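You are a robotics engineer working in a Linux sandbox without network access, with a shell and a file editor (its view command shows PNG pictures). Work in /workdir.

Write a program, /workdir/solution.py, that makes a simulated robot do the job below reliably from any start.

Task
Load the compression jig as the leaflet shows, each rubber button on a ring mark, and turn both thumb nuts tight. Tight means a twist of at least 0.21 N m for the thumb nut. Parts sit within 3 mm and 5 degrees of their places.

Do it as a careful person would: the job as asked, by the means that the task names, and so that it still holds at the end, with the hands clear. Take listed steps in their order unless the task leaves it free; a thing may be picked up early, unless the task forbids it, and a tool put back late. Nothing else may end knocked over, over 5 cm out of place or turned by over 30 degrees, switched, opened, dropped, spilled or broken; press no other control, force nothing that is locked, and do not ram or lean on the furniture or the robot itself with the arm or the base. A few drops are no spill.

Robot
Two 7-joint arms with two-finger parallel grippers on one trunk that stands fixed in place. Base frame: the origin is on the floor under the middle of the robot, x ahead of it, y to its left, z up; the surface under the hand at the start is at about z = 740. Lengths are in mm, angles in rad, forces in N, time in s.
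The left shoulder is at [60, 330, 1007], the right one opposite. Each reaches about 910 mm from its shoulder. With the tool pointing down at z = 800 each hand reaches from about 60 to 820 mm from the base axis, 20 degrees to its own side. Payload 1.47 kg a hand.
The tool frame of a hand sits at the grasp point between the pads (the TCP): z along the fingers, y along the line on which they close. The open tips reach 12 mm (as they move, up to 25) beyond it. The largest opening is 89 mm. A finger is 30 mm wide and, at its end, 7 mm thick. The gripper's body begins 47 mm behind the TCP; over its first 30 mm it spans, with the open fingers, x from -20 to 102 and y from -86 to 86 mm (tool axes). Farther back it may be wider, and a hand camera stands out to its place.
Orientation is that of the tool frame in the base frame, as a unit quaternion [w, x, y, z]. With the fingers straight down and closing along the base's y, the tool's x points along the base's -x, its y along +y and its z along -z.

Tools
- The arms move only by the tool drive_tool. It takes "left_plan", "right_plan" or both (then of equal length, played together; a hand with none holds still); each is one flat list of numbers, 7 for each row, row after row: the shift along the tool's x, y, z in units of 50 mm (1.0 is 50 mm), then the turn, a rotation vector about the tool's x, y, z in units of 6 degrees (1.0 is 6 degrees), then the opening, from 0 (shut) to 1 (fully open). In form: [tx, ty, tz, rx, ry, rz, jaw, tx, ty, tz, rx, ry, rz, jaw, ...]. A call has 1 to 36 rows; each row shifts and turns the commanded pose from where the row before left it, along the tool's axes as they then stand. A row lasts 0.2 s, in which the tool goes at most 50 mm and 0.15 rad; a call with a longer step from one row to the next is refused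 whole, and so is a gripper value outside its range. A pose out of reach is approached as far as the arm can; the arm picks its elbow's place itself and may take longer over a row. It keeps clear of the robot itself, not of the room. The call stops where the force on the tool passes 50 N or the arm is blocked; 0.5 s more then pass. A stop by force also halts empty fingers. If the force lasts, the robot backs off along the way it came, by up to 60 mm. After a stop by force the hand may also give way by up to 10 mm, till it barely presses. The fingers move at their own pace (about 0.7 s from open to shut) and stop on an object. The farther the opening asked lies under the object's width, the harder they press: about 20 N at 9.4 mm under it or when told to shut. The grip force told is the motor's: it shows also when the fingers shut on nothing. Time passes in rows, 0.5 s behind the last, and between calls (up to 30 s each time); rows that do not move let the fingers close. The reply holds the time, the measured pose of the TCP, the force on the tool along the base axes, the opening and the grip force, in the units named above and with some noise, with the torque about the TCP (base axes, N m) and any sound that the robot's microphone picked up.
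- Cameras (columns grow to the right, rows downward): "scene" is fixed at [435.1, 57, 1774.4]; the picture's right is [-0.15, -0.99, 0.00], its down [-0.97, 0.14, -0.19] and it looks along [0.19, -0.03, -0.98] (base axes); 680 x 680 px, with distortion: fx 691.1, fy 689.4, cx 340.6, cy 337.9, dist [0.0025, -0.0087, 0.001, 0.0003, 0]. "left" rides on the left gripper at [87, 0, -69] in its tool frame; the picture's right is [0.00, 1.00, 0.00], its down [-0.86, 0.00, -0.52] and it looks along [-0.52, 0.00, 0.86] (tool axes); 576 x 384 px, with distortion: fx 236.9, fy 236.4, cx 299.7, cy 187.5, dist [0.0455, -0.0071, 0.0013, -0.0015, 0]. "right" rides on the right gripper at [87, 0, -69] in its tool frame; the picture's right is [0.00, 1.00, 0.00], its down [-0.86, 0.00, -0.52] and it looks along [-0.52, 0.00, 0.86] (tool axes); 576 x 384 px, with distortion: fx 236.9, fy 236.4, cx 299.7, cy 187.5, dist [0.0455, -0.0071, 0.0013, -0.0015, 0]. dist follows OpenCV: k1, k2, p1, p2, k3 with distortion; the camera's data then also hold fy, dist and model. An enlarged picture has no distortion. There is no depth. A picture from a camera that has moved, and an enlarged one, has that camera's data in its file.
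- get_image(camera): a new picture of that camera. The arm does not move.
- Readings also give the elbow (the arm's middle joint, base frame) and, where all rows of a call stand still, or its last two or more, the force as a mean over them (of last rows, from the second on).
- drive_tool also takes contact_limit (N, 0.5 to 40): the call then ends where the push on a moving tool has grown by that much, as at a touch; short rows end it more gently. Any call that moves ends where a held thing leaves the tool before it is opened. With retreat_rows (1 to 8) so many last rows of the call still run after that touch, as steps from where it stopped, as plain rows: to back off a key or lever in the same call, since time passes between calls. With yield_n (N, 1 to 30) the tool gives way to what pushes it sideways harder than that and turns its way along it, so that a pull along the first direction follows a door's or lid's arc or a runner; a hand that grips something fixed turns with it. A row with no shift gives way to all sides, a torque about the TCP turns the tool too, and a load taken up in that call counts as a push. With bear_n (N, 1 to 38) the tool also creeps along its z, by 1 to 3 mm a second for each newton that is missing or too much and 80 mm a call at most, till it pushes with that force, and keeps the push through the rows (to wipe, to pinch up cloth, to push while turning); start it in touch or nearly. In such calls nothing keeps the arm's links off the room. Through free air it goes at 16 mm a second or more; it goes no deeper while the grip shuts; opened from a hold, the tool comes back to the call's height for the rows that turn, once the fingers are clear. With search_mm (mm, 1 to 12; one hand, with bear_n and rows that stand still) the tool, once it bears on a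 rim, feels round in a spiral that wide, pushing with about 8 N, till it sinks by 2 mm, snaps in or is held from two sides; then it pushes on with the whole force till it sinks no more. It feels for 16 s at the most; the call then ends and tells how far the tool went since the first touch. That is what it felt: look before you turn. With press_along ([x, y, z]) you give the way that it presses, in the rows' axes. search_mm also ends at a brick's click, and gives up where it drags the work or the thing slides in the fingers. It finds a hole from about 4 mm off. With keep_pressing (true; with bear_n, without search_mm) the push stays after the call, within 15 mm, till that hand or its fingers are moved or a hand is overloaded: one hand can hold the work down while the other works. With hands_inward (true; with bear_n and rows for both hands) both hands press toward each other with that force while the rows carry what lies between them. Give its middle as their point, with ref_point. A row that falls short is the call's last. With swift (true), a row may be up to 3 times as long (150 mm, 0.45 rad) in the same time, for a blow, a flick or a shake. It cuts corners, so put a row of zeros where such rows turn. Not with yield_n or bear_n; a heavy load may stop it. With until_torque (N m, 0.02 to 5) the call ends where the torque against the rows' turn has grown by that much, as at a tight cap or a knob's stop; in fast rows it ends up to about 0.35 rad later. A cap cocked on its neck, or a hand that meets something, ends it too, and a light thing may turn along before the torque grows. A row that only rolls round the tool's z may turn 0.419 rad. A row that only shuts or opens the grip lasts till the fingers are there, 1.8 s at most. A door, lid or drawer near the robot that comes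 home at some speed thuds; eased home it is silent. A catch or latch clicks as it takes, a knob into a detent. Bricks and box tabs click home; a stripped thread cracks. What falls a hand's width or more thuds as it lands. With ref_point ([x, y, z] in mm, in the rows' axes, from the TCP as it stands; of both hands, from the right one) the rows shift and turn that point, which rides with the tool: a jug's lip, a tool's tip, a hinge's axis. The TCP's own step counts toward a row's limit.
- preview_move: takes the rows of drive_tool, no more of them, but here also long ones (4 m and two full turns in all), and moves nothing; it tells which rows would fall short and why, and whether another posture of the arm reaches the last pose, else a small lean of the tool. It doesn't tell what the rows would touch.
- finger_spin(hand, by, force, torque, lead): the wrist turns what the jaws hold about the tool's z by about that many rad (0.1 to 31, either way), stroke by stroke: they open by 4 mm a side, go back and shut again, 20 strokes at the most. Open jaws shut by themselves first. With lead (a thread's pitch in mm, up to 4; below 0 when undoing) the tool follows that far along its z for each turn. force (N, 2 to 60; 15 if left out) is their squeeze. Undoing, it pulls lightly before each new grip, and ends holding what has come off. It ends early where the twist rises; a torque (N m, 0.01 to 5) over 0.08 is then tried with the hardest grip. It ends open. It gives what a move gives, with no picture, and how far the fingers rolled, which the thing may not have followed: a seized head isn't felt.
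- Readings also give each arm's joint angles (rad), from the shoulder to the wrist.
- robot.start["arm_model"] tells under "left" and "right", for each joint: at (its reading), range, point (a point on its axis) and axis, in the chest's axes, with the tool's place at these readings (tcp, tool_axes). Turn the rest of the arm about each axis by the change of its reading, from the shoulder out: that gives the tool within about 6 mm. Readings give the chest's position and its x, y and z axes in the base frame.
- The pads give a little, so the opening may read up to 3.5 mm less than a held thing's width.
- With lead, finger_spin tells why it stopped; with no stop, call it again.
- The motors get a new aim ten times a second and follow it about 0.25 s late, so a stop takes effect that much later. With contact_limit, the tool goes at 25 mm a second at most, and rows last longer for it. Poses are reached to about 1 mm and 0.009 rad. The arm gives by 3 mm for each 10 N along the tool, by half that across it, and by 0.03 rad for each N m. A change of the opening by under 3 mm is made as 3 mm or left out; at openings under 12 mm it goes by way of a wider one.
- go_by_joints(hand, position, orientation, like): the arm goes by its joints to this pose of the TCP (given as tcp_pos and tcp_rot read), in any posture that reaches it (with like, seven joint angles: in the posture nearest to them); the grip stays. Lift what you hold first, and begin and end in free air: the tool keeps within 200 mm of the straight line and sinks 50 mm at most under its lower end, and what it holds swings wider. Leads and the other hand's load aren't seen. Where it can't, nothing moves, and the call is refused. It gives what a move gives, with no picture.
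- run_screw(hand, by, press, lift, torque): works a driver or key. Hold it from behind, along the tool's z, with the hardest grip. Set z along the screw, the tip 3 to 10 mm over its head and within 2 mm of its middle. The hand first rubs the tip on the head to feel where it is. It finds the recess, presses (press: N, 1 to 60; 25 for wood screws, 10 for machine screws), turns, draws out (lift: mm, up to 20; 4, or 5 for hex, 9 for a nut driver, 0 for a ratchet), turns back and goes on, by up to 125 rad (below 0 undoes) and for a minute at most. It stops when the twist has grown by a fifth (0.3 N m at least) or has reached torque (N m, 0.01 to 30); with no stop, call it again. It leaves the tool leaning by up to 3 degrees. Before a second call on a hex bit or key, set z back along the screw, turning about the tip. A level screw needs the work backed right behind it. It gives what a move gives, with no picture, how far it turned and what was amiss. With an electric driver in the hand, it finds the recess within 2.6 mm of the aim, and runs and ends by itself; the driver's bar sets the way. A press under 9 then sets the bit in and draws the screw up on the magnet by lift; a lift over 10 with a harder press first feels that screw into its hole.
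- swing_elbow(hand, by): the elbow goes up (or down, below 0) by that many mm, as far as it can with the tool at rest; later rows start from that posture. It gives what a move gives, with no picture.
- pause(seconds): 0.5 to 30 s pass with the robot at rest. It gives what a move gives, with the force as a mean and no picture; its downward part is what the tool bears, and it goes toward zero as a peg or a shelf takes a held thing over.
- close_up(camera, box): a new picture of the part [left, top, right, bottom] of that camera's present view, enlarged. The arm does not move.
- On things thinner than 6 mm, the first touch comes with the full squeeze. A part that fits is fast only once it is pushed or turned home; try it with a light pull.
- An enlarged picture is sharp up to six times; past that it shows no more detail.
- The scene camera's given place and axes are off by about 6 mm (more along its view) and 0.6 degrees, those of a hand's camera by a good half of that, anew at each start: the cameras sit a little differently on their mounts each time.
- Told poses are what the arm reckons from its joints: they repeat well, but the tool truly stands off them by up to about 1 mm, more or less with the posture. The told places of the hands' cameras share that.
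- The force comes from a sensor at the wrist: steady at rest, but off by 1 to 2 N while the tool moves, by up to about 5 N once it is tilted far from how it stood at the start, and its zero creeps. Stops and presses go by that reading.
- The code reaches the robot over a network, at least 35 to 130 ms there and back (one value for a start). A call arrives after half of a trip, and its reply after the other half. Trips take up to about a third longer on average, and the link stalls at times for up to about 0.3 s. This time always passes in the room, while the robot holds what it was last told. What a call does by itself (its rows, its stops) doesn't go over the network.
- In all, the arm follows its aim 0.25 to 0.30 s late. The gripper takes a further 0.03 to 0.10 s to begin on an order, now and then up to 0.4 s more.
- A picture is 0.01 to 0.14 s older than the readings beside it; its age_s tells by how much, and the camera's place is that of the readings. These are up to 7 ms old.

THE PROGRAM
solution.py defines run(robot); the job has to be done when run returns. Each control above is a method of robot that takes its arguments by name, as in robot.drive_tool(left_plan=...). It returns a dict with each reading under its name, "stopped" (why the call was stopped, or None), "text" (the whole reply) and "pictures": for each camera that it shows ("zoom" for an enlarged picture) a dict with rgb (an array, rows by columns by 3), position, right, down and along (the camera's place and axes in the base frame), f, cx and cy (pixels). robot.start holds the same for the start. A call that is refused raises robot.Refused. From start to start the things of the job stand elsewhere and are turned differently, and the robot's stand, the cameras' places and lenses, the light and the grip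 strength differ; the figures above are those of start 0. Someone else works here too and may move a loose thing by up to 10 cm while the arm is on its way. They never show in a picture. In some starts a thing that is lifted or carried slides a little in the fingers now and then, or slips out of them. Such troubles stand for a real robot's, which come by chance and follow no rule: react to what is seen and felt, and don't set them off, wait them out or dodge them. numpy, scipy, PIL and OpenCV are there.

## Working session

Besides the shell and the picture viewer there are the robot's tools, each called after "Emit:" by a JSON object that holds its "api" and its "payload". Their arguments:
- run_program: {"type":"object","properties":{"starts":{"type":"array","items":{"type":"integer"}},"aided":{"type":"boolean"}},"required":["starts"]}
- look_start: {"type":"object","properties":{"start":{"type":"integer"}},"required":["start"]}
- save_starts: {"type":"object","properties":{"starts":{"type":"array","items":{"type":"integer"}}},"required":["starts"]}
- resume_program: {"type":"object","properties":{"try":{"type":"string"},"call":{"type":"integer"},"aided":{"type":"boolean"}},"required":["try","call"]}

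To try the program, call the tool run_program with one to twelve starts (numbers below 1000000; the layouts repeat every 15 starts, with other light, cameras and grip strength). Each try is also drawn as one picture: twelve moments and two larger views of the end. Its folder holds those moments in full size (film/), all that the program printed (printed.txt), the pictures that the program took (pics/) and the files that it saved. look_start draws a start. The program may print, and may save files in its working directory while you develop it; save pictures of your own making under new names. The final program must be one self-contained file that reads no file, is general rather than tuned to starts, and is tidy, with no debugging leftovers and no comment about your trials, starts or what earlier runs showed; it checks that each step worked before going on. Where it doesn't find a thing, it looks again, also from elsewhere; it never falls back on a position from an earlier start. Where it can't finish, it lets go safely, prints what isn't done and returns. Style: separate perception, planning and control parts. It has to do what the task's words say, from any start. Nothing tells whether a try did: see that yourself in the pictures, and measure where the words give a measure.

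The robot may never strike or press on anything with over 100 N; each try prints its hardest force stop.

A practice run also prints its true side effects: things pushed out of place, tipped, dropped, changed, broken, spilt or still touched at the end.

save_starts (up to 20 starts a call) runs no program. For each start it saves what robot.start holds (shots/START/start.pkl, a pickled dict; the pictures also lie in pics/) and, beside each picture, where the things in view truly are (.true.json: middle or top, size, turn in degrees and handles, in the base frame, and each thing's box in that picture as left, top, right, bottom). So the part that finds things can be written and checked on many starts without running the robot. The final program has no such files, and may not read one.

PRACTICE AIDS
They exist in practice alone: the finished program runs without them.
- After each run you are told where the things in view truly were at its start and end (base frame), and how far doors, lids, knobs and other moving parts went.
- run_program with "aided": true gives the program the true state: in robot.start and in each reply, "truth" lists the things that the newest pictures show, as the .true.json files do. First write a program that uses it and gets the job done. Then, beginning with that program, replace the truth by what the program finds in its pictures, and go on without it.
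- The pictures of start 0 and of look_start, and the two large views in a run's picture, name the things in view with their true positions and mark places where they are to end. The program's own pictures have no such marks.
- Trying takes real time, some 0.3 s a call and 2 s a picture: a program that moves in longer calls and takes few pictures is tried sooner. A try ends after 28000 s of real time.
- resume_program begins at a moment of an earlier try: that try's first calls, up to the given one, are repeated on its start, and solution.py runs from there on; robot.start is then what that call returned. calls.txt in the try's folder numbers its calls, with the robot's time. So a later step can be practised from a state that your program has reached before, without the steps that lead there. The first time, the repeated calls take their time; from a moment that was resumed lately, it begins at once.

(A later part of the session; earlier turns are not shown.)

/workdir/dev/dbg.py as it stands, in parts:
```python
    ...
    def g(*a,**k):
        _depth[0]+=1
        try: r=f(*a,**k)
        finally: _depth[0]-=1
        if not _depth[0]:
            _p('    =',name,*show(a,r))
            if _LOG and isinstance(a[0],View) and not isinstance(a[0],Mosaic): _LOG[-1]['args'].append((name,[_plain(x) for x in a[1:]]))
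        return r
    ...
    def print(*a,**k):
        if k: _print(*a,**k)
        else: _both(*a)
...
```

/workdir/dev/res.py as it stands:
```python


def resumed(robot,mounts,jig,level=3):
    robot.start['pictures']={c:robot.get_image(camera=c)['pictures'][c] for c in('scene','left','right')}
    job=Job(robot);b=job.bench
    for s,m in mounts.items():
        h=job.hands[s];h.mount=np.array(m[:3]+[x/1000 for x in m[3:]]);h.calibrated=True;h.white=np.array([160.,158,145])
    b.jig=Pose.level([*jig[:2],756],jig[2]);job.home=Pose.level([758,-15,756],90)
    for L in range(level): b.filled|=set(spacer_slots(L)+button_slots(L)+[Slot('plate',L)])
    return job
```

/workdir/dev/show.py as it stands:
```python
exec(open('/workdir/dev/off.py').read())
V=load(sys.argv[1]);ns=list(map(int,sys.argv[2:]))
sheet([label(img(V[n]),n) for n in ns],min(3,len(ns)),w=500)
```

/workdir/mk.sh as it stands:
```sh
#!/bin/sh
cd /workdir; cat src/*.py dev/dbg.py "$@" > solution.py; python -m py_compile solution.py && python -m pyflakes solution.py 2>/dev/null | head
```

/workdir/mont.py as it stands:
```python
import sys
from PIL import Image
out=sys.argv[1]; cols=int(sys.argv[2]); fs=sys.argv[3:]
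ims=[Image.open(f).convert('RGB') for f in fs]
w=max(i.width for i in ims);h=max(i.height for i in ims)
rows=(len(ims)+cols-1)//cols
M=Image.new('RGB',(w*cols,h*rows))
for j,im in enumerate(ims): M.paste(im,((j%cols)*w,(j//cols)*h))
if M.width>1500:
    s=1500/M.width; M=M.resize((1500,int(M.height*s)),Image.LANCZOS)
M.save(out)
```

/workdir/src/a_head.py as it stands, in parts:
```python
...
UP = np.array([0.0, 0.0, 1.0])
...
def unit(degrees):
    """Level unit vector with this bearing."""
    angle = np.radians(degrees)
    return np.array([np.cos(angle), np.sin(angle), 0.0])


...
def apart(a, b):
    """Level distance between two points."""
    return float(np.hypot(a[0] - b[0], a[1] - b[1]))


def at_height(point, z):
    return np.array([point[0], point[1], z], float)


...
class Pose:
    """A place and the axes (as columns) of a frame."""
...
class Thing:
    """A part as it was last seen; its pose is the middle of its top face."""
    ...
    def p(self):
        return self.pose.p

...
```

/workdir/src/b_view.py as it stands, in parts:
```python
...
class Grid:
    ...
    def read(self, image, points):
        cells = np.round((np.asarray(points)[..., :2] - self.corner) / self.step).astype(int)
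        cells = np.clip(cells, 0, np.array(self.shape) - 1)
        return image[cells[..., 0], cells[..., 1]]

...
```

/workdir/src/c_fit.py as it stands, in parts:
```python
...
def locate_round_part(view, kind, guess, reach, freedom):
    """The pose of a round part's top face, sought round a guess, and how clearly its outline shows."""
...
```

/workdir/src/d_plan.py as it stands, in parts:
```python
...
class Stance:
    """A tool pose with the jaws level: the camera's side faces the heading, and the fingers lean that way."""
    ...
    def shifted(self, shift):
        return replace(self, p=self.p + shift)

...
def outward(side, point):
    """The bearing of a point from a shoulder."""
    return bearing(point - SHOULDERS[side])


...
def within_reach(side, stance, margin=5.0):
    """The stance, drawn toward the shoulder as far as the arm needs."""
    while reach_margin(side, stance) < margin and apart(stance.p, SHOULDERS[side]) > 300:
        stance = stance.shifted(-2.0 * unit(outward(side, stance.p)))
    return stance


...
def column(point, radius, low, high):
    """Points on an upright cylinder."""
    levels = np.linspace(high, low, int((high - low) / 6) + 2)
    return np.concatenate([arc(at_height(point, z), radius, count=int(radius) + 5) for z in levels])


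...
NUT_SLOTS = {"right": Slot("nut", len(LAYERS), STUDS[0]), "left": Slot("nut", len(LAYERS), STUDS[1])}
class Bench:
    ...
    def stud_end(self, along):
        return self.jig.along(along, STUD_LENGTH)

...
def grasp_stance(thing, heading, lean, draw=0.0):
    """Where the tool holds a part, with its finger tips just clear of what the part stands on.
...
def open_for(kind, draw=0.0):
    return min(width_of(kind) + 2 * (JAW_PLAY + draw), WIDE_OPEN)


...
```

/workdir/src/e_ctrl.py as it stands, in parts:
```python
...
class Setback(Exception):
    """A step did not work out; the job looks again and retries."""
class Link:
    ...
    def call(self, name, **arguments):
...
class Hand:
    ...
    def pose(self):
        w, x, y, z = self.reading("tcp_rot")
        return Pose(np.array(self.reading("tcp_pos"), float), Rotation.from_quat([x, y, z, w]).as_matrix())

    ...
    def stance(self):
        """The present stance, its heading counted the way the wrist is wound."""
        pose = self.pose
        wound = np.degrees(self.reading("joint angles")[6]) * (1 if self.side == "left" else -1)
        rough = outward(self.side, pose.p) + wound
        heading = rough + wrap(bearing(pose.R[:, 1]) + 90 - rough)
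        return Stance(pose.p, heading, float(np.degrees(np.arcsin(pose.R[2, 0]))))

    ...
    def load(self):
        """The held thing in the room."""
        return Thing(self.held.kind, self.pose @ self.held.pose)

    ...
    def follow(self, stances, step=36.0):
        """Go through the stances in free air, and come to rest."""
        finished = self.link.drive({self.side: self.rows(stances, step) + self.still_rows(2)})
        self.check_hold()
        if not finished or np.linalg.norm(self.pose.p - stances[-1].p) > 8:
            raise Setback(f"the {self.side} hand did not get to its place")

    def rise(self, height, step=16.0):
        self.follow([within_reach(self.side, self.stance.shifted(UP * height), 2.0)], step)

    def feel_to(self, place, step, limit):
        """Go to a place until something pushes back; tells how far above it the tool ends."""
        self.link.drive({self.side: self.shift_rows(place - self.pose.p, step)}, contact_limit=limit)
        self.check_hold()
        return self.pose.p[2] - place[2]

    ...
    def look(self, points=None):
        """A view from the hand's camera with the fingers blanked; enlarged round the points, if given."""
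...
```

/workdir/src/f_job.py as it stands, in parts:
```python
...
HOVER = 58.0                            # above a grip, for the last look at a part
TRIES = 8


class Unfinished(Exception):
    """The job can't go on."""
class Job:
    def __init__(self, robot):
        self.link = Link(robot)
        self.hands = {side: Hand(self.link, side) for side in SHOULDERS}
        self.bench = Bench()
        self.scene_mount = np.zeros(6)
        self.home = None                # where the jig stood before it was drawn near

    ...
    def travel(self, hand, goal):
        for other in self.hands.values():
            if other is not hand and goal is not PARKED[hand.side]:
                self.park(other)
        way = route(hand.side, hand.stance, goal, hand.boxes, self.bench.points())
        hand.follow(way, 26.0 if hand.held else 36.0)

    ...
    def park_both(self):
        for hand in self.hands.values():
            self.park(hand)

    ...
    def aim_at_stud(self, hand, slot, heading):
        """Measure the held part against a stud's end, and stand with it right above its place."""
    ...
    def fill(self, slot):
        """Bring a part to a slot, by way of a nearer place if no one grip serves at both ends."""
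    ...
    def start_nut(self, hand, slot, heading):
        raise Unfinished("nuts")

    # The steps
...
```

Emit:
{"api": "resume_program", "payload": {"try": "015_start3007", "call": 317, "aided": true}}

```text
start 3007: the program ran to its end; ended at 702 s after 19 calls; force stops 0; side effects: none; picture: runs/017_start3007/film.png
truly, at the start (base frame, mm): jig base middle [758.0, -15.0, 785.0], turned -90.0 degrees; rubber button middle [579.0, -139.0, 746.0], turned -91.0 degrees; rubber button middle [815.0, -284.0, 746.0], turned -100.0 degrees; rubber button middle [754.0, -340.0, 746.0], turned -73.0 degrees; spacer ring middle [539.0, 83.0, 745.0], turned -53.0 degrees; spacer ring middle [674.0, -28.0, 745.0], turned -101.0 degrees; steel plate middle [610.0, 229.0, 758.0], turned -89.0 degrees; rubber button middle [623.0, -217.0, 746.0], turned -69.0 degrees; rubber button middle [697.0, -247.0, 746.0], turned -117.0 degrees; rubber button middle [766.0, -179.0, 746.0], turned -93.0 degrees; spacer ring middle [585.0, 31.0, 745.0], turned -53.0 degrees; spacer ring middle [664.0, 51.0, 745.0], turned -90.0 degrees; steel plate middle [690.0, 231.0, 758.0], turned -89.0 degrees; rubber button middle [545.0, -292.0, 746.0], turned -64.0 degrees; rubber button middle [690.0, -171.0, 746.0], turned -97.0 degrees; rubber button middle [761.0, -283.0, 746.0], turned -65.0 degrees
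truly, at the end (base frame, mm): jig base middle [718.0, -3.0, 785.0], turned -90.0 degrees; steel plate middle [718.0, -3.0, 813.0], turned -90.0 degrees; steel plate middle [717.0, -3.0, 772.0], turned -90.0 degrees; steel plate middle [718.0, -3.0, 793.0], turned -90.0 degrees; thumb nut middle [563.0, -87.0, 748.0], turned -86.0 degrees; thumb nut middle [718.0, 69.0, 832.0], turned -95.0 degrees; plate rest middle [690.0, 231.0, 747.0], turned -89.0 degrees; leaflet middle [973.0, 93.0, 873.0], turned -95.0 degrees; locking pin middle [600.0, -460.0, 748.0], turned -90.0 degrees; locking pin middle [600.0, -515.0, 748.0], turned -90.0 degrees; support anvil middle [713.0, -478.0, 771.0], turned -90.0 degrees; loading beam middle [588.0, -720.0, 755.0], turned -90.0 degrees; support anvil middle [713.0, -542.0, 771.0], turned -90.0 degrees
#9 load [719.65  69.65 852.61] [-0.57 -0.75 12.19] stud [718.88  69.6  829.5 ]
#11 load [719.13  69.75 843.11] [ 1.  -0.1 -0.2]
#13  axes: [[1.0, 0.0, 0.0], [0.0, 1.0, 0.0], [0.0, 0.0, 1.0]]
fingers rolled: 6.301
strokes: 4
#13 [718.   68.9 853.9] -21.315340937095506
#15  axes: [[1.0, 0.0, 0.0], [0.0, 1.0, 0.0], [0.0, 0.0, 1.0]]
fingers rolled: 6.301
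strokes: 4
#15 [716.5  69.1 851.9] -22.971447547691184
real 150 s, cpu 1 s
```

```bash
cd /workdir; cat runs/017_start3007/log.txt | cut -c1-250; python dev/show.py 017_start3007 8 10 12 14 16
```

```text
    = plan_filling l nut(577,-28)>(718,69) l0 h-30/-20 d0 r10.2/15.1
  #1 drive l t631 n18 [577.8 -27.7 827.5] F [0.5, 0.3, 0.2] T [-0.04, 0.07, 0.0] w 39.4 0.1 j4,7 1.431 -0.386  
  #2 look l f237
    = find_kind nut(577,-29)0.91
    = locate_round_part nut [577.41 -28.67 757.  ] [0.41 0.53 0.  ] [0. 0. 0.] q0.94
    = find_round_parts nut(564,-88)0.95 nut(578,-30)0.90
  #3 drive l t632 n5 [577.7 -28.9 790.6] F [0.7, 0.2, 0.1] T [-0.03, 0.1, 0.0] w 39.4 0.1 j4,7 1.433 -0.401  
  #4 drive l t635 n9 [577.7 -28.8 769. ] F [0.4, 0.0, 0.1] T [0.02, 0.07, 0.0] w 39.4 0.0 j4,7 1.436 -0.412 {'contact_limit': 4.0} 
  #5 drive l t636 n1 [577.8 -28.7 768.9] F [0.7, 0.2, 0.2] T [-0.02, 0.12, -0.01] w 28.9 28.2 j4,7 1.436 -0.421  
  #6 drive l t637 n4 [577.4 -28.6 793.1] F [0.6, 0.0, -0.5] T [0.01, 0.09, 0.0] w 28.9 28.4 j4,7 1.433 -0.405  
  #7 drive l t640 n10 [702.6  75.4 870. ] F [0.5, 0.0, -0.7] T [-0.01, 0.08, 0.0] w 28.9 28.4 j4,7 0.862 -0.288  
  #8 look l f752
    = locate_round_part nut [702.17  76.28 857.81] [-0.24  0.75 -0.3 ] [0. 0. 0.] q0.75
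    = locate_stud [718.88  69.6  829.5 ] [0.13 0.1  0.  ] q0.70
  #9 drive l t642 n6 [719.9  68.7 864.8] F [0.5, 0.1, -0.6] T [0.01, 0.09, 0.01] w 28.9 27.7 j4,7 0.634 -0.213  
!! load [719.65  69.65 852.61] [-0.57 -0.75 12.19] stud [718.88  69.6  829.5 ]
  #10 look l f971
  #11 drive l t645 n14 [719.4  68.8 855.3] F [1.0, -0.1, -0.2] T [-0.03, 0.12, 0.02] w 28.9 28.0 j4,7 0.674 -0.227 {'contact_limit': 4} {'stopped': "stopped in row 10 (left hand): the force on the tool changed by as much as was asked; the commanded p
!! load [719.13  69.75 843.11] [ 1.  -0.1 -0.2]
  #12 look l f972
  #13 finge l t673 n0 [718.   68.9 853.9] F [0.5, 0.1, 0.3] T [-0.01, 0.06, 0.0] w 43.9 0.0 j4,7 0.698 -0.276 {'hand': 'left', 'by': 6.3, 'lead': 1.5, 'force': 15} {'fingers rolled': '6.301', 'strokes': '4'}
!!  axes: [[1.0, 0.0, 0.0], [0.0, 1.0, 0.0], [0.0, 0.0, 1.0]]
fingers rolled: 6.301
strokes: 4
!! [718.   68.9 853.9] -21.315340937095506
  #14 look l f845
  #15 finge l t702 n0 [716.5  69.1 851.9] F [0.3, 0.1, 0.1] T [0.0, 0.05, 0.0] w 43.9 0.0 j4,7 0.661 -0.295 {'hand': 'left', 'by': 6.3, 'lead': 1.5, 'force': 15} {'fingers rolled': '6.301', 'strokes': '4'}
!!  axes: [[1.0, 0.0, 0.0], [0.0, 1.0, 0.0], [0.0, 0.0, 1.0]]
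fingers rolled: 6.301
strokes: 4
!! [716.5  69.1 851.9] -22.971447547691184
  #16 look l f828
```

View /workdir/pics/a.png

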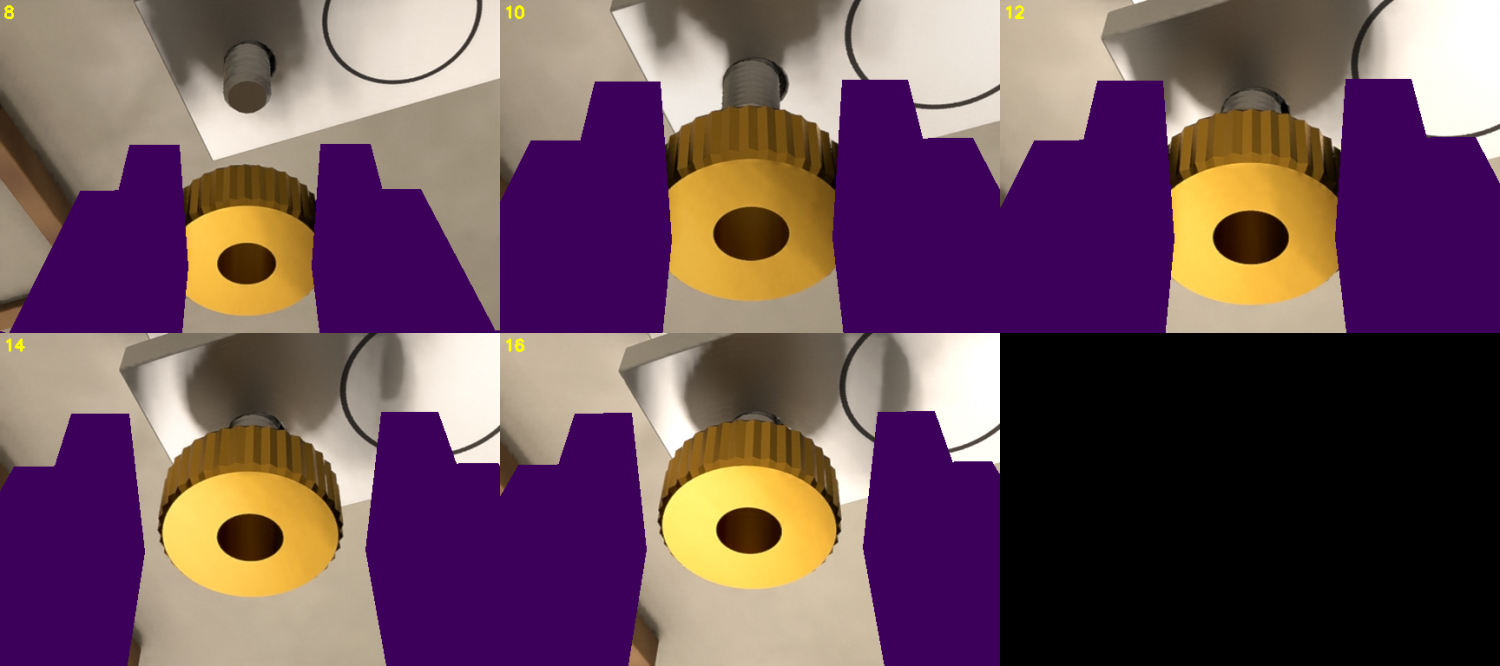

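```bash
cd /workdir; tail -3 runs/017_start3007/calls.txt | cut -c1-150; cat > dev/e9.py <<'E'
def _run0(robot):
    job=resumed(robot,{'left':[-.5,-1.12,-3.82,1.25,-3.88,5.69],'right':[-1.78,-.61,4.22,-3.85,.71,-2.85]},(718.5,-2.5,89.8));b=job.bench
    b.loose=[Thing('nut',Pose(np.array([563,-87,757.])))]
    L=job.hands['left'];L.opening=44
    def spin(h,slot,by,torque):
        end=b.stud_end(slot.along);g=Pose(at_height(end,h.pose.p[2]-12.2))
        v=h.look(column(end,22,g.p[2]-10,g.p[2]));p,q=locate_round_part(v,'nut',g,5,(3,3,3,0,0,0));print('nut',p.p,q)
        h.follow([Stance(at_height(end,h.pose.p[2]),h.stance.heading,0)],5)
        r=job.link.call('finger_spin',hand=h.side,by=by,lead=1.5,torque=torque);print(r['text'].split('1.0]]')[-1],r['stopped'],h.pose.p)
    spin(L,NUT_SLOTS['left'],31,.3)
    spin(L,NUT_SLOTS['left'],12,.3)
    spin(L,NUT_SLOTS['left'],3,.3)
E
./mk.sh dev/res.py dev/e9.py
```

```text
334 673.0 s close_up
335 701.6 s finger_spin
336 701.7 s close_up
```

Emit:
{"api": "resume_program", "payload": {"try": "017_start3007", "call": 335, "aided": true}}

```text
start 3007: the program ran to its end; ended at 841 s after 12 calls; force stops 0; side effects: none; picture: runs/018_start3007/film.png
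truly, at the start (base frame, mm): jig base middle [758.0, -15.0, 785.0], turned -90.0 degrees; rubber button middle [579.0, -139.0, 746.0], turned -91.0 degrees; rubber button middle [815.0, -284.0, 746.0], turned -100.0 degrees; rubber button middle [754.0, -340.0, 746.0], turned -73.0 degrees; spacer ring middle [539.0, 83.0, 745.0], turned -53.0 degrees; spacer ring middle [674.0, -28.0, 745.0], turned -101.0 degrees; steel plate middle [610.0, 229.0, 758.0], turned -89.0 degrees; rubber button middle [623.0, -217.0, 746.0], turned -69.0 degrees; rubber button middle [697.0, -247.0, 746.0], turned -117.0 degrees; rubber button middle [766.0, -179.0, 746.0], turned -93.0 degrees; spacer ring middle [585.0, 31.0, 745.0], turned -53.0 degrees; spacer ring middle [664.0, 51.0, 745.0], turned -90.0 degrees; steel plate middle [690.0, 231.0, 758.0], turned -89.0 degrees; rubber button middle [545.0, -292.0, 746.0], turned -64.0 degrees; rubber button middle [690.0, -171.0, 746.0], turned -97.0 degrees; rubber button middle [761.0, -283.0, 746.0], turned -65.0 degrees
truly, at the end (base frame, mm): jig base middle [718.0, -3.0, 785.0], turned -90.0 degrees; steel plate middle [717.0, -2.0, 816.0], turned -90.0 degrees; steel plate middle [717.0, -3.0, 772.0], turned -90.0 degrees; steel plate middle [718.0, -3.0, 793.0], turned -90.0 degrees; thumb nut middle [563.0, -87.0, 748.0], turned -86.0 degrees; thumb nut middle [718.0, 69.0, 824.0], turned 166.0 degrees; plate rest middle [690.0, 231.0, 747.0], turned -89.0 degrees; leaflet middle [973.0, 93.0, 873.0], turned -95.0 degrees; locking pin middle [600.0, -460.0, 748.0], turned -90.0 degrees; locking pin middle [600.0, -515.0, 748.0], turned -90.0 degrees; support anvil middle [713.0, -478.0, 771.0], turned -90.0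 degrees; loading beam middle [588.0, -720.0, 755.0], turned -90.0 degrees; support anvil middle [713.0, -542.0, 771.0], turned -90.0 degrees
#1 nut [718.36  69.79 840.12] 0.9251526594161987
#3 
fingers rolled: 18.151
strokes: 7 None [717.6  70.1 847.5]
#4 nut [719.44  68.79 835.25] 0.7516574263572693
#6 
fingers rolled: 12.008
strokes: 5 None [717.8  69.3 846. ]
#7 nut [719.8   69.28 832.32] 0.6757276654243469
#9 
fingers rolled: 3.002
strokes: 3 None [718.1  69.5 845.5]
real 288 s, cpu 1 s
```

```bash
cd /workdir; grep finge runs/018_start3007/log.txt | grep '#' | cut -c1-250; python dev/show.py 018_start3007 1 4 7; python mont.py pics/b.png 2 runs/018_start3007/film/1[01]*.png; ls runs/018_start3007/film
```

```text
  #3 finge l t767 n0 [717.6  70.1 847.5] F [0.5, 0.4, 0.5] T [-0.04, 0.06, 0.01] w 43.5 0.0 j4,7 0.738 -2.78 {'hand': 'left', 'by': 31, 'lead': 1.5, 'torque': 0.3} {'fingers rolled': '18.151', 'strokes': '7'}
  #6 finge l t818 n0 [717.8  69.3 846. ] F [0.6, 0.3, 0.3] T [-0.04, 0.09, 0.01] w 43.9 0.0 j4,7 0.759 -2.222 {'hand': 'left', 'by': 12, 'lead': 1.5, 'torque': 0.3} {'fingers rolled': '12.008', 'strokes': '5'}
  #9 finge l t841 n0 [718.1  69.5 845.5] F [0.8, 0.3, 0.3] T [-0.04, 0.11, 0.01] w 43.9 0.1 j4,7 0.723 -2.061 {'hand': 'left', 'by': 3, 'lead': 1.5, 'torque': 0.3} {'fingers rolled': '3.002', 'strokes': '3'}
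00_622s.png
01_622s.png
02_673s.png
03_673s.png
04_702s.png
05_702s.png
06_767s.png
07_767s.png
08_818s.png
09_818s.png
10_841s.png
11_841s.png
```

View /workdir/pics/a.png

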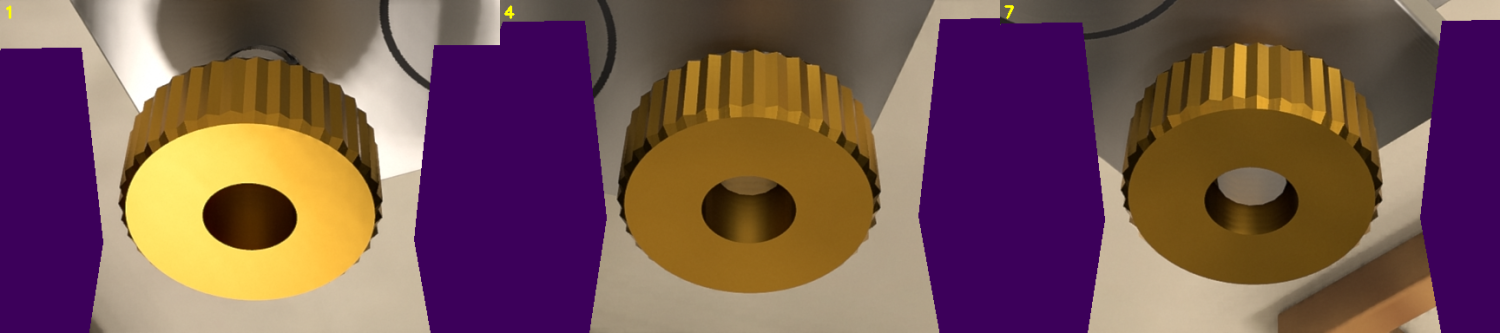

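```bash
cd /workdir; python - <<'E'
p='src/f_job.py';s=open(p).read()
s=s.replace('''        raise Unfinished("nuts")
''','''        """Set a nut over its stud's end and give it its first turns."""
        end = self.bench.stud_end(slot.along)[2]
        for _ in range(3):
            self.aim_at_stud(hand, slot, heading)
            hand.feel_to(hand.pose.p - UP * (hand.load.floor - end + 6), 1.0, 3.0)
            if hand.load.floor < end - 1.8:
                break
            hand.rise(12.0)
        else:
            raise Setback("the nut does not go over its stud")
        self.nuts[hand.side], hand.held = hand.load, None
        self.spin(hand, LONGEST_SPIN)

    def spin(self, hand, angle):
        reply = self.link.call("finger_spin", hand=hand.side, by=float(angle), lead=PITCH, torque=TWIST)
        print(reply["text"].split("1.0]]")[-1].replace("\\n", "; "), reply["stopped"])
        hand.opening = hand.width
        nut = self.nuts[hand.side]
        nut.pose = nut.pose.shifted(-UP * PITCH * float(reply["fingers rolled"]) / (2 * np.pi))
        return reply

    def sight_nut(self, hand):
        """Stand over a nut on its stud and measure its place and height."""
        nut = self.nuts[hand.side]
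        hand.opening = open_for("nut") + 6
        stance = grasp_stance(nut, outward(hand.side, nut.p), 0.0)
        above = within_reach(hand.side, stance.shifted(UP * 26 - 6 * unit(stance.heading)))
        if apart(hand.pose.p, nut.p) < 12:
            hand.follow([above], 12.0)
        else:
            self.travel(hand, above)
        view = hand.look(column(nut.p, 25, nut.floor, nut.p[2] + 4))
        pose, score = locate_round_part(view, "nut", nut.pose, 7, (4, 4, 4, 0, 0, 0))
        if score < 0.4:
            raise Setback("the nut does not show on its stud")
        nut.pose = pose
        return nut

    def turn_nut(self, hand, angle):
        nut = self.nuts[hand.side]
        stance = grasp_stance(nut, outward(hand.side, nut.p), 0.0)
        hand.follow([stance.shifted(UP * 17), stance], 6.0)
        reply = self.spin(hand, angle)
        hand.rise(22.0)
        return reply
''')
s=s.replace('''        self.home = None ''','''        self.nuts = {}                  # those on the studs, by the side of their hand
        self.home = None ''')
s=s.replace('''TRIES = 8
''','''PITCH = 1.5
TWIST = 0.3                             # N m, with a margin over what counts as tight
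LONGEST_SPIN = 17.0                     # rad in one call
TRIES = 8
''')
open(p,'w').write(s)
E
cat > dev/e8.py <<'E'
def _run0(robot):
    job=resumed(robot,{'left':[-.5,-1.12,-3.82,1.25,-3.88,5.69],'right':[-1.78,-.61,4.22,-3.85,.71,-2.85]},(718.5,-2.5,89.8));b=job.bench
    b.loose=[Thing('nut',Pose(np.array([577,-28,757.]))),Thing('nut',Pose(np.array([563,-87,757.])))]
    for s in('left','right'): job.fill(NUT_SLOTS[s])
    for k in range(4):
        for s in('right','left') if k%2==0 else ('left','right'):
            h=job.hands[s];nut=job.sight_nut(h);print(s,nut.p)
            job.turn_nut(h,np.clip((nut.p[2]-834.5)/1.5*6.28,0,17) if k==0 else 6.28)
    job.park_both()
E
./mk.sh dev/res.py dev/e8.py
```

```text
(no output)
```

Emit:
{"api": "resume_program", "payload": {"try": "015_start3007", "call": 317, "aided": true}}

```text
start 3007: the program ran to its end; ended at 1125 s after 73 calls; force stops 0; side effects: none; picture: runs/019_start3007/film.png
truly, at the start (base frame, mm): jig base middle [758.0, -15.0, 785.0], turned -90.0 degrees; rubber button middle [579.0, -139.0, 746.0], turned -91.0 degrees; rubber button middle [815.0, -284.0, 746.0], turned -100.0 degrees; rubber button middle [754.0, -340.0, 746.0], turned -73.0 degrees; spacer ring middle [539.0, 83.0, 745.0], turned -53.0 degrees; spacer ring middle [674.0, -28.0, 745.0], turned -101.0 degrees; steel plate middle [610.0, 229.0, 758.0], turned -89.0 degrees; rubber button middle [623.0, -217.0, 746.0], turned -69.0 degrees; rubber button middle [697.0, -247.0, 746.0], turned -117.0 degrees; rubber button middle [766.0, -179.0, 746.0], turned -93.0 degrees; spacer ring middle [585.0, 31.0, 745.0], turned -53.0 degrees; spacer ring middle [664.0, 51.0, 745.0], turned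 -90.0 degrees; steel plate middle [690.0, 231.0, 758.0], turned -89.0 degrees; rubber button middle [545.0, -292.0, 746.0], turned -64.0 degrees; rubber button middle [690.0, -171.0, 746.0], turned -97.0 degrees; rubber button middle [761.0, -283.0, 746.0], turned -65.0 degrees
truly, at the end (base frame, mm): jig base middle [718.0, -3.0, 785.0], turned -90.0 degrees; steel plate middle [719.0, -3.0, 812.0], turned -90.0 degrees; steel plate middle [718.0, -3.0, 772.0], turned -90.0 degrees; steel plate middle [719.0, -3.0, 792.0], turned -90.0 degrees; thumb nut middle [718.0, -75.0, 824.0], turned 121.0 degrees; thumb nut middle [718.0, 69.0, 825.0], turned -19.0 degrees; locking pin middle [600.0, -460.0, 748.0], turned -90.0 degrees; locking pin middle [600.0, -515.0, 748.0], turned -90.0 degrees; support anvil middle [713.0, -478.0, 771.0], turned -90.0 degrees; loading beam middle [588.0, -720.0, 755.0], turned -90.0 degrees; support anvil middle [713.0, -542.0, 771.0], turned -90.0 degrees
#11 ; fingers rolled: 17.0; strokes: 7 None
#24 ; fingers rolled: 17.0; strokes: 7 None
#27 right [717.71 -72.59 838.33]
#29 ; fingers rolled: 16.04; strokes: 7 None
#33 left [718.61  70.03 838.52]
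#35 ; fingers rolled: 16.825; strokes: 7 None
#38 left [718.54  69.69 834.63]
#40 ; fingers rolled: 6.283; strokes: 4 None
#44 right [717.83 -72.52 834.61]
#46 ; fingers rolled: 6.283; strokes: 5 None
#49 right [717.58 -72.62 832.89]
#51 ; fingers rolled: 0.995; strokes: 2; stopped: the twist at the wrist rose to the torque asked for the twist at the wrist rose to the torque asked for
#55 left [718.56  69.66 833.09]
#57 ; fingers rolled: 2.845; strokes: 4; stopped: the twist at the wrist rose to the torque asked for the twist at the wrist rose to the torque asked for
#60 left [718.52  69.62 832.51]
#62 ; fingers rolled: 0.017; strokes: 2; stopped: the twist at the wrist rose to the torque asked for the twist at the wrist rose to the torque asked for
#66 right [717.71 -72.99 832.76]
#68 ; fingers rolled: 0.017; strokes: 2; stopped: the twist at the wrist rose to the torque asked for the twist at the wrist rose to the torque asked for
real 937 s, cpu 2 s
```

```bash
cd /workdir; ls; ls src dev runs; cat mk.sh; wc -l src/*.py; cat src/a_head.py src/b_view.py
```

```text
__pycache__
dev
mk.sh
mont.py
pics
runs
shots
solution.py
src
start0
dev:
dbg.py
e1.py
e2.py
e3.py
e4.py
e5.py
e6.py
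e7.py
e8.py
e9.py
lib.py
m1.py
m2.py
m3.py
m4.py
off.py
q1.py
q2.py
q3.py
res.py
show.py
t1.py
t2.py
t3.py
vis0.py

runs:
002_start4
003_start4
004_start4
005_start4
006_start4
007_start4
008_start4
009_start0
009_start3
009_start6
009_start7
011_start4
012_start4
013_start3000
013_start3001
013_start3002
013_start3003
013_start3004
013_start3005
013_start3006
013_start3007
014_start3007
015_start3007
016_start3007
017_start3007
018_start3007
019_start3007

src:
a_head.py
b_view.py
c_fit.py
d_plan.py
e_ctrl.py
f_job.py
#!/bin/sh
cd /workdir; cat src/*.py dev/dbg.py "$@" > solution.py; python -m py_compile solution.py && python -m pyflakes solution.py 2>/dev/null | head
  145 src/a_head.py
  242 src/b_view.py
  206 src/c_fit.py
  434 src/d_plan.py
  178 src/e_ctrl.py
  449 src/f_job.py
 1654 total
"""Load the compression jig as its leaflet shows and tighten both thumb nuts.

The file has four parts: perception (pictures to poses), planning (poses to
postures and paths), control (postures to robot calls) and the job itself.
Lengths are in mm and forces in N; headings and leans are in degrees.
"""
from dataclasses import dataclass, field, replace

import cv2
import numpy as np
from scipy import ndimage
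from scipy.optimize import least_squares
from scipy.spatial.transform import Rotation

# ---------------------------------------------------------------------------
# The kit and the robot
# ---------------------------------------------------------------------------

LAYERS = ("black", "red", "green")      # the leaflet's order, from the base up
TABLE = 740.0
UP = np.array([0.0, 0.0, 1.0])


@dataclass(frozen=True)
class Shape:
    """Size of a round part; face and bore are the radii of its flat top."""
    radius: float
    height: float
    face: float
    bore: float = 0.0


BUTTON = Shape(14.5, 12.5, 14.3)
SHAPES = {"black": BUTTON, "red": BUTTON, "green": BUTTON,
          "spacer": Shape(12.0, 9.4, 11.4, 6.2),
          "nut": Shape(15.0, 17.0, 14.2, 5.25)}
KIT = {"black": 3, "red": 3, "green": 3, "spacer": 6, "nut": 2, "plate": 3}

BASE_SIZE = (200.0, 76.0, 16.0)
PLATE_SIZE = (180.0, 46.0, 8.0)
LAYER_HEIGHT = BUTTON.height + PLATE_SIZE[2]
RACK_HEIGHT = 14.0
MARK_RADIUS = 16.2
MARKS = (-38.0, 0.0, 38.0)              # along the base or a plate
STUDS = (-72.0, 72.0)
STUD_RADIUS = 5.0
STUD_LENGTH = 73.5                      # above the base's top
PLATE_BORE = 6.0


def height_of(kind):
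    return PLATE_SIZE[2] if kind == "plate" else SHAPES[kind].height


def width_of(kind):
    return PLATE_SIZE[1] if kind == "plate" else 2 * SHAPES[kind].radius


def unit(degrees):
    """Level unit vector with this bearing."""
    angle = np.radians(degrees)
    return np.array([np.cos(angle), np.sin(angle), 0.0])


def bearing(vector):
    return float(np.degrees(np.arctan2(vector[1], vector[0])))


def wrap(degrees, period=360.0):
    return (degrees + period / 2) % period - period / 2


def apart(a, b):
    """Level distance between two points."""
    return float(np.hypot(a[0] - b[0], a[1] - b[1]))


def at_height(point, z):
    return np.array([point[0], point[1], z], float)


def turn(vector):
    return Rotation.from_rotvec(vector).as_matrix()


def turn_vector(matrix):
    return Rotation.from_matrix(matrix).as_rotvec()


@dataclass(frozen=True, eq=False)
class Pose:
    """A place and the axes (as columns) of a frame."""
    p: np.ndarray
    R: np.ndarray = field(default_factory=lambda: np.eye(3))

    @staticmethod
    def level(point, yaw=0.0):
        return Pose(np.array(point, float), turn(UP * np.radians(yaw)))

    @property
    def yaw(self):
        return bearing(self.R[:, 0])

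    @property
    def tilt(self):
        return float(np.degrees(np.arccos(np.clip(self.R[2, 2], -1, 1))))

    def __matmul__(self, other):
        return Pose(self.p + self.R @ other.p, self.R @ other.R)

    def inverse(self):
        return Pose(-self.R.T @ self.p, self.R.T)

    def shifted(self, shift):
        return Pose(self.p + shift, self.R)

    def turned(self, degrees):
        return Pose(self.p, turn(UP * np.radians(degrees)) @ self.R)

    def to_world(self, points):
        return self.p + np.asarray(points, float) @ self.R.T

    def to_local(self, points):
        return (np.asarray(points, float) - self.p) @ self.R

    def along(self, distance, above=0.0):
        return self.to_world([distance, 0.0, above])


@dataclass(eq=False)
class Thing:
    """A part as it was last seen; its pose is the middle of its top face."""
    kind: str
    pose: Pose
    score: float = 1.0

    @property
    def p(self):
        return self.pose.p

    @property
    def floor(self):
        return self.p[2] - height_of(self.kind)


# ---------------------------------------------------------------------------
# Perception
# ---------------------------------------------------------------------------

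class View:
    """A picture and its camera, corrected by the error of the camera's mount."""

    def __init__(self, picture, mount=np.zeros(6)):
        self.rgb = picture["rgb"].astype(np.float32)
        left, _, right = np.linalg.svd(np.array([picture[k] for k in ("right", "down", "along")], float).T)
        self.told = Pose(np.array(picture["position"], float), left @ right)
        self.focal = np.array([picture["f"], picture.get("fy", picture["f"])], float)
        self.centre = np.array([picture["cx"], picture["cy"]], float) - 0.5
        self.dist = np.array(picture.get("dist", np.zeros(5)), float)
        self.remount(mount)

    def remount(self, mount):
        self.camera = self.told @ Pose(mount[:3], turn(mount[3:]))

    def project(self, points):
        local = self.camera.to_local(points)
        depth = np.maximum(local[..., 2], 1e-3)
        x, y = np.clip(local[..., 0] / depth, -2, 2), np.clip(local[..., 1] / depth, -2, 2)
        k1, k2, p1, p2, k3 = self.dist
        r2 = x * x + y * y
        gain = 1 + r2 * (k1 + r2 * (k2 + r2 * k3))
        bent = (x * gain + 2 * p1 * x * y + p2 * (r2 + 2 * x * x),
                y * gain + 2 * p2 * x * y + p1 * (r2 + 2 * y * y))
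        return np.stack(bent, -1) * self.focal + self.centre

    def sample(self, points):
        """Colours at a two-dimensional array of points; NaN where they are not in sight."""
        pixels = self.project(points).astype(np.float32)
        return cv2.remap(self.rgb, pixels[..., 0], pixels[..., 1], cv2.INTER_LINEAR,
                         borderValue=(np.nan,) * 3)

    def hide(self, solids):
        """Blank what these convex solids, given by their corners, cover."""
        mask = np.zeros(self.rgb.shape[:2], np.uint8)
        for corners in solids:
            cv2.fillConvexPoly(mask, cv2.convexHull(np.round(self.project(corners)).astype(np.int32)), 1)
        self.rgb[mask > 0] = np.nan

    def lift(self, point, z):
        """The point at height z on the line of sight through a point."""
        ray = point - self.camera.p
        return self.camera.p + ray * (z - self.camera.p[2]) / ray[2]

    def pixel_size(self, point):
        return float(self.camera.to_local(point)[2] / self.focal[0])


class Mosaic(View):
    """Several enlarged pictures from one place, read as one."""

    def __init__(self, pictures, mount):
        super().__init__(pictures[0], mount)
        self.others = [View(picture, mount) for picture in pictures[1:]]

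    def sample(self, points):
        colours = super().sample(points)
        for other in self.others:
            colours = np.where(np.isnan(colours), other.sample(points), colours)
        return colours


class Grid:
    """A level raster; rows run along x and columns along y."""

    def __init__(self, middle, half, step=1.0):
        self.middle, self.half, self.step = middle, half, step
        counts = np.round(np.broadcast_to(half, 2) / step).astype(int)
        self.corner = np.array(middle[:2], float) - counts * step
        self.shape = tuple(2 * counts + 1)

    def points(self, z):
        x, y = (self.corner[k] + self.step * np.arange(self.shape[k]) for k in (0, 1))
        return np.stack(np.broadcast_arrays(x[:, None], y[None, :], z), -1)

    def point(self, cell, z):
        return at_height(self.corner + self.step * np.array(cell), z)

    def read(self, image, points):
        cells = np.round((np.asarray(points)[..., :2] - self.corner) / self.step).astype(int)
        cells = np.clip(cells, 0, np.array(self.shape) - 1)
        return image[cells[..., 0], cells[..., 1]]

    def offsets(self, radius):
        n = int(np.ceil(radius / self.step))
        return np.mgrid[-n:n + 1, -n:n + 1] * self.step

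    def band_mean(self, image, inner, outer):
        """For each cell, the mean of the image over a band round it."""
        distance = np.hypot(*self.offsets(outer))
        kernel = ((distance >= inner) & (distance <= outer)).astype(np.float32)
        return cv2.filter2D(image.astype(np.float32), -1, kernel / kernel.sum())

    def circle_score(self, edges, radius):
        """For each cell, how well the edges run along a circle round it (1 at best)."""
        dx, dy = self.offsets(radius + 2 * self.step)
        band = np.exp(-0.5 * ((np.hypot(dx, dy) - radius) / (0.6 * self.step)) ** 2)
        kernel = band / band.sum() * np.exp(2j * np.arctan2(dy, dx))
        return sum(cv2.filter2D(part(edges).astype(np.float32), -1, part(kernel).astype(np.float32))
                   for part in (np.real, np.imag))

    def peaks(self, score, least, spacing):
        """Cells where the score has a local peak, the best first."""
        size = 2 * int(spacing / self.step) + 1
        cells = np.argwhere((score >= least) & (score == ndimage.maximum_filter(score, size)))
        kept = []
        for cell in sorted(map(tuple, cells), key=lambda c: -score[c]):
            if all(apart(cell, other) * self.step > spacing for other in kept):
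                kept.append(cell)
        return kept


def tone(rgb):
    """Brightness on a scale where a step's size does not depend on the exposure."""
    return np.log(np.maximum(rgb, 0) + 12.0)


def slopes(image, sigma):
    return [ndimage.gaussian_filter(image, (sigma, sigma, 0), order=order, truncate=2.5)
            for order in ((1, 0, 0), (0, 1, 0))]


def edge_field(rgb, sigma=0.8, faint=0.02):
    """Edge directions as complex numbers of twice their angle, of length near 1 on any clear edge."""
    gx, gy = slopes(tone(rgb), sigma)
    doubled = ((gx + 1j * gy) ** 2).mean(-1)
    return np.nan_to_num(doubled) / np.nan_to_num((gx ** 2 + gy ** 2).mean(-1) + faint ** 2, nan=1.0)


def line_field(rgb, sigma=1.0, faint=0.01):
    """The same for thin dark lines."""
    grey = tone(rgb).mean(-1)
    xx, xy, yy = (ndimage.gaussian_filter(grey, sigma, order=order, truncate=3)
                  for order in ((2, 0), (1, 1), (0, 2)))
    doubled = np.nan_to_num(xx - yy + 2j * xy)
    return doubled / (abs(doubled) + faint) * (xx + yy > 0)


def bench_colour(view, middle, half=170.0):
    """The prevailing colour of the bench round a place."""
    colours = view.sample(Grid(middle, half, 4.0).points(TABLE)).reshape(-1, 3)
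    colours = colours[np.isfinite(colours[:, 0])]
    if len(colours) < 20:
        return np.full(3, 128.0)
    grey = colours.mean(1)
    return np.maximum(np.median(colours[grey >= np.percentile(grey, 40)], axis=0), 1.0)


def colour_masks(rgb, white):
    """Where each coloured kind of part shows, given the bench's colour."""
    r, g, b = np.moveaxis(np.nan_to_num(rgb / white, nan=1.0), -1, 0)
    green = (g > 1.3 * r) & (g > 1.08 * b)
    red = (r > 1.75 * g) & (b > 0.55 * g)
    brass = (b < 0.78 * g) & (r > 0.92 * g) & (r < 1.75 * g) & (r - b > 0.11)
    black = (np.maximum(np.maximum(r, g), b) < 0.40) & (np.ptp([r, g, b], axis=0) < 0.11) & ~(green | red)
    glare = np.nan_to_num(rgb[..., 0]) > 246
    return {"black": black, "red": red, "green": green, "nut": brass | glare & ~red}


def find_kind(view, grid, kind, floor, white, strictness=1.0):
    """Round parts of one kind that stand at the height floor, the clearest first."""
    shape = SHAPES[kind]
    top = floor + shape.height
    rgb = view.sample(grid.points(top))
    edges = edge_field(rgb)
    rim = np.maximum(grid.circle_score(edges, shape.radius - 0.3), 0)
    if kind == "spacer":
        score, least = np.sqrt(rim * np.maximum(grid.circle_score(edges, shape.bore), 0)), 0.6
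    else:
        filled = grid.band_mean(colour_masks(rgb, white)[kind], shape.bore and shape.bore + 3, shape.radius - 1)
        score, least = filled ** 3 * np.sqrt(rim), 0.73
    return [Thing(kind, Pose(grid.point(cell, top)), float(score[cell]))
            for cell in grid.peaks(score, least * strictness, 18)]


def find_round_parts(view, grid, floor, white, strictness=1.0):
    """Buttons, nuts and spacers that stand at the height floor."""
    found = []
    for kind in sorted(SHAPES, key=lambda kind: kind == "spacer"):
        found += [thing for thing in find_kind(view, grid, kind, floor, white, strictness)
                  if all(apart(thing.p, other.p) > 18 for other in found)]
    return found


def find_marked_bars(view, grid, z):
    """The base and the plates, by their rows of three ring marks at about the height z."""
    rgb = view.sample(grid.points(z))
    rings = grid.circle_score(line_field(rgb), MARK_RADIUS)
    holes = ndimage.maximum_filter(grid.circle_score(edge_field(rgb), PLATE_BORE), 5)
    marks = [grid.point(cell, z) for cell in grid.peaks(rings, 0.2, 15)]
    rows = []
    for i, first in enumerate(marks):
        for last in marks[:i]:
            pose = Pose.level((first + last) / 2, bearing(last - first) % 180)
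            if abs(apart(first, last) - 2 * MARKS[2]) < 4:
                score = min(grid.read(rings, pose.along(mark)) for mark in MARKS)
                bored = min(grid.read(holes, pose.along(stud)) for stud in STUDS)
                rows.append(Thing("plate" if bored > 0.45 else "base", pose, float(score)))
    found = []
    for row in sorted(rows, key=lambda thing: -thing.score):
        if row.score > 0.2 and all(apart(row.p, other.p) > 44 for other in found):
            found.append(row)
    return found


def bare_bench(rgb, white):
    """The bench's free surface: the largest smooth patch of its colour."""
    gx, gy = slopes(tone(rgb), 1.2)
    relative = cv2.blur(np.nan_to_num(rgb), (5, 5)) / white
    grey = relative.mean(-1)
    plain = (np.hypot(gx.mean(-1), gy.mean(-1)) < 0.022) & (np.ptp(relative, axis=-1) < 0.09 * grey)
    labels, count = ndimage.label(ndimage.binary_opening(plain & (grey > 0.6) & (grey < 1.25), iterations=3))
    sizes = np.bincount(labels.ravel(), minlength=2)[1:]
    return labels == 1 + sizes.argmax()



@dataclass
class Survey:
    """What one look at the bench shows."""
    grid: Grid
    bare: np.ndarray
    things: list


def survey_bench(view, grid):
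    """The base, the plates and the round parts on the bench, the clearest first."""
    rgb = view.sample(grid.points(TABLE))
    white = bench_colour(view, grid.middle, grid.half)
    bare = bare_bench(rgb, white)
    open_ground = grid.band_mean(bare, 22, 44)
    parts = [part for part in find_round_parts(view, grid, TABLE, white) if grid.read(open_ground, part.p) > 0.12]
    bars = find_marked_bars(view, grid, TABLE + RACK_HEIGHT + PLATE_SIZE[2] - 3)
    for bar in bars:
        z = TABLE + (BASE_SIZE[2] if bar.kind == "base" else RACK_HEIGHT + PLATE_SIZE[2])
        bar.pose = Pose(view.lift(bar.p, z), bar.pose.R)
    return Survey(grid, bare, sorted(parts + bars, key=lambda thing: -thing.score))
```

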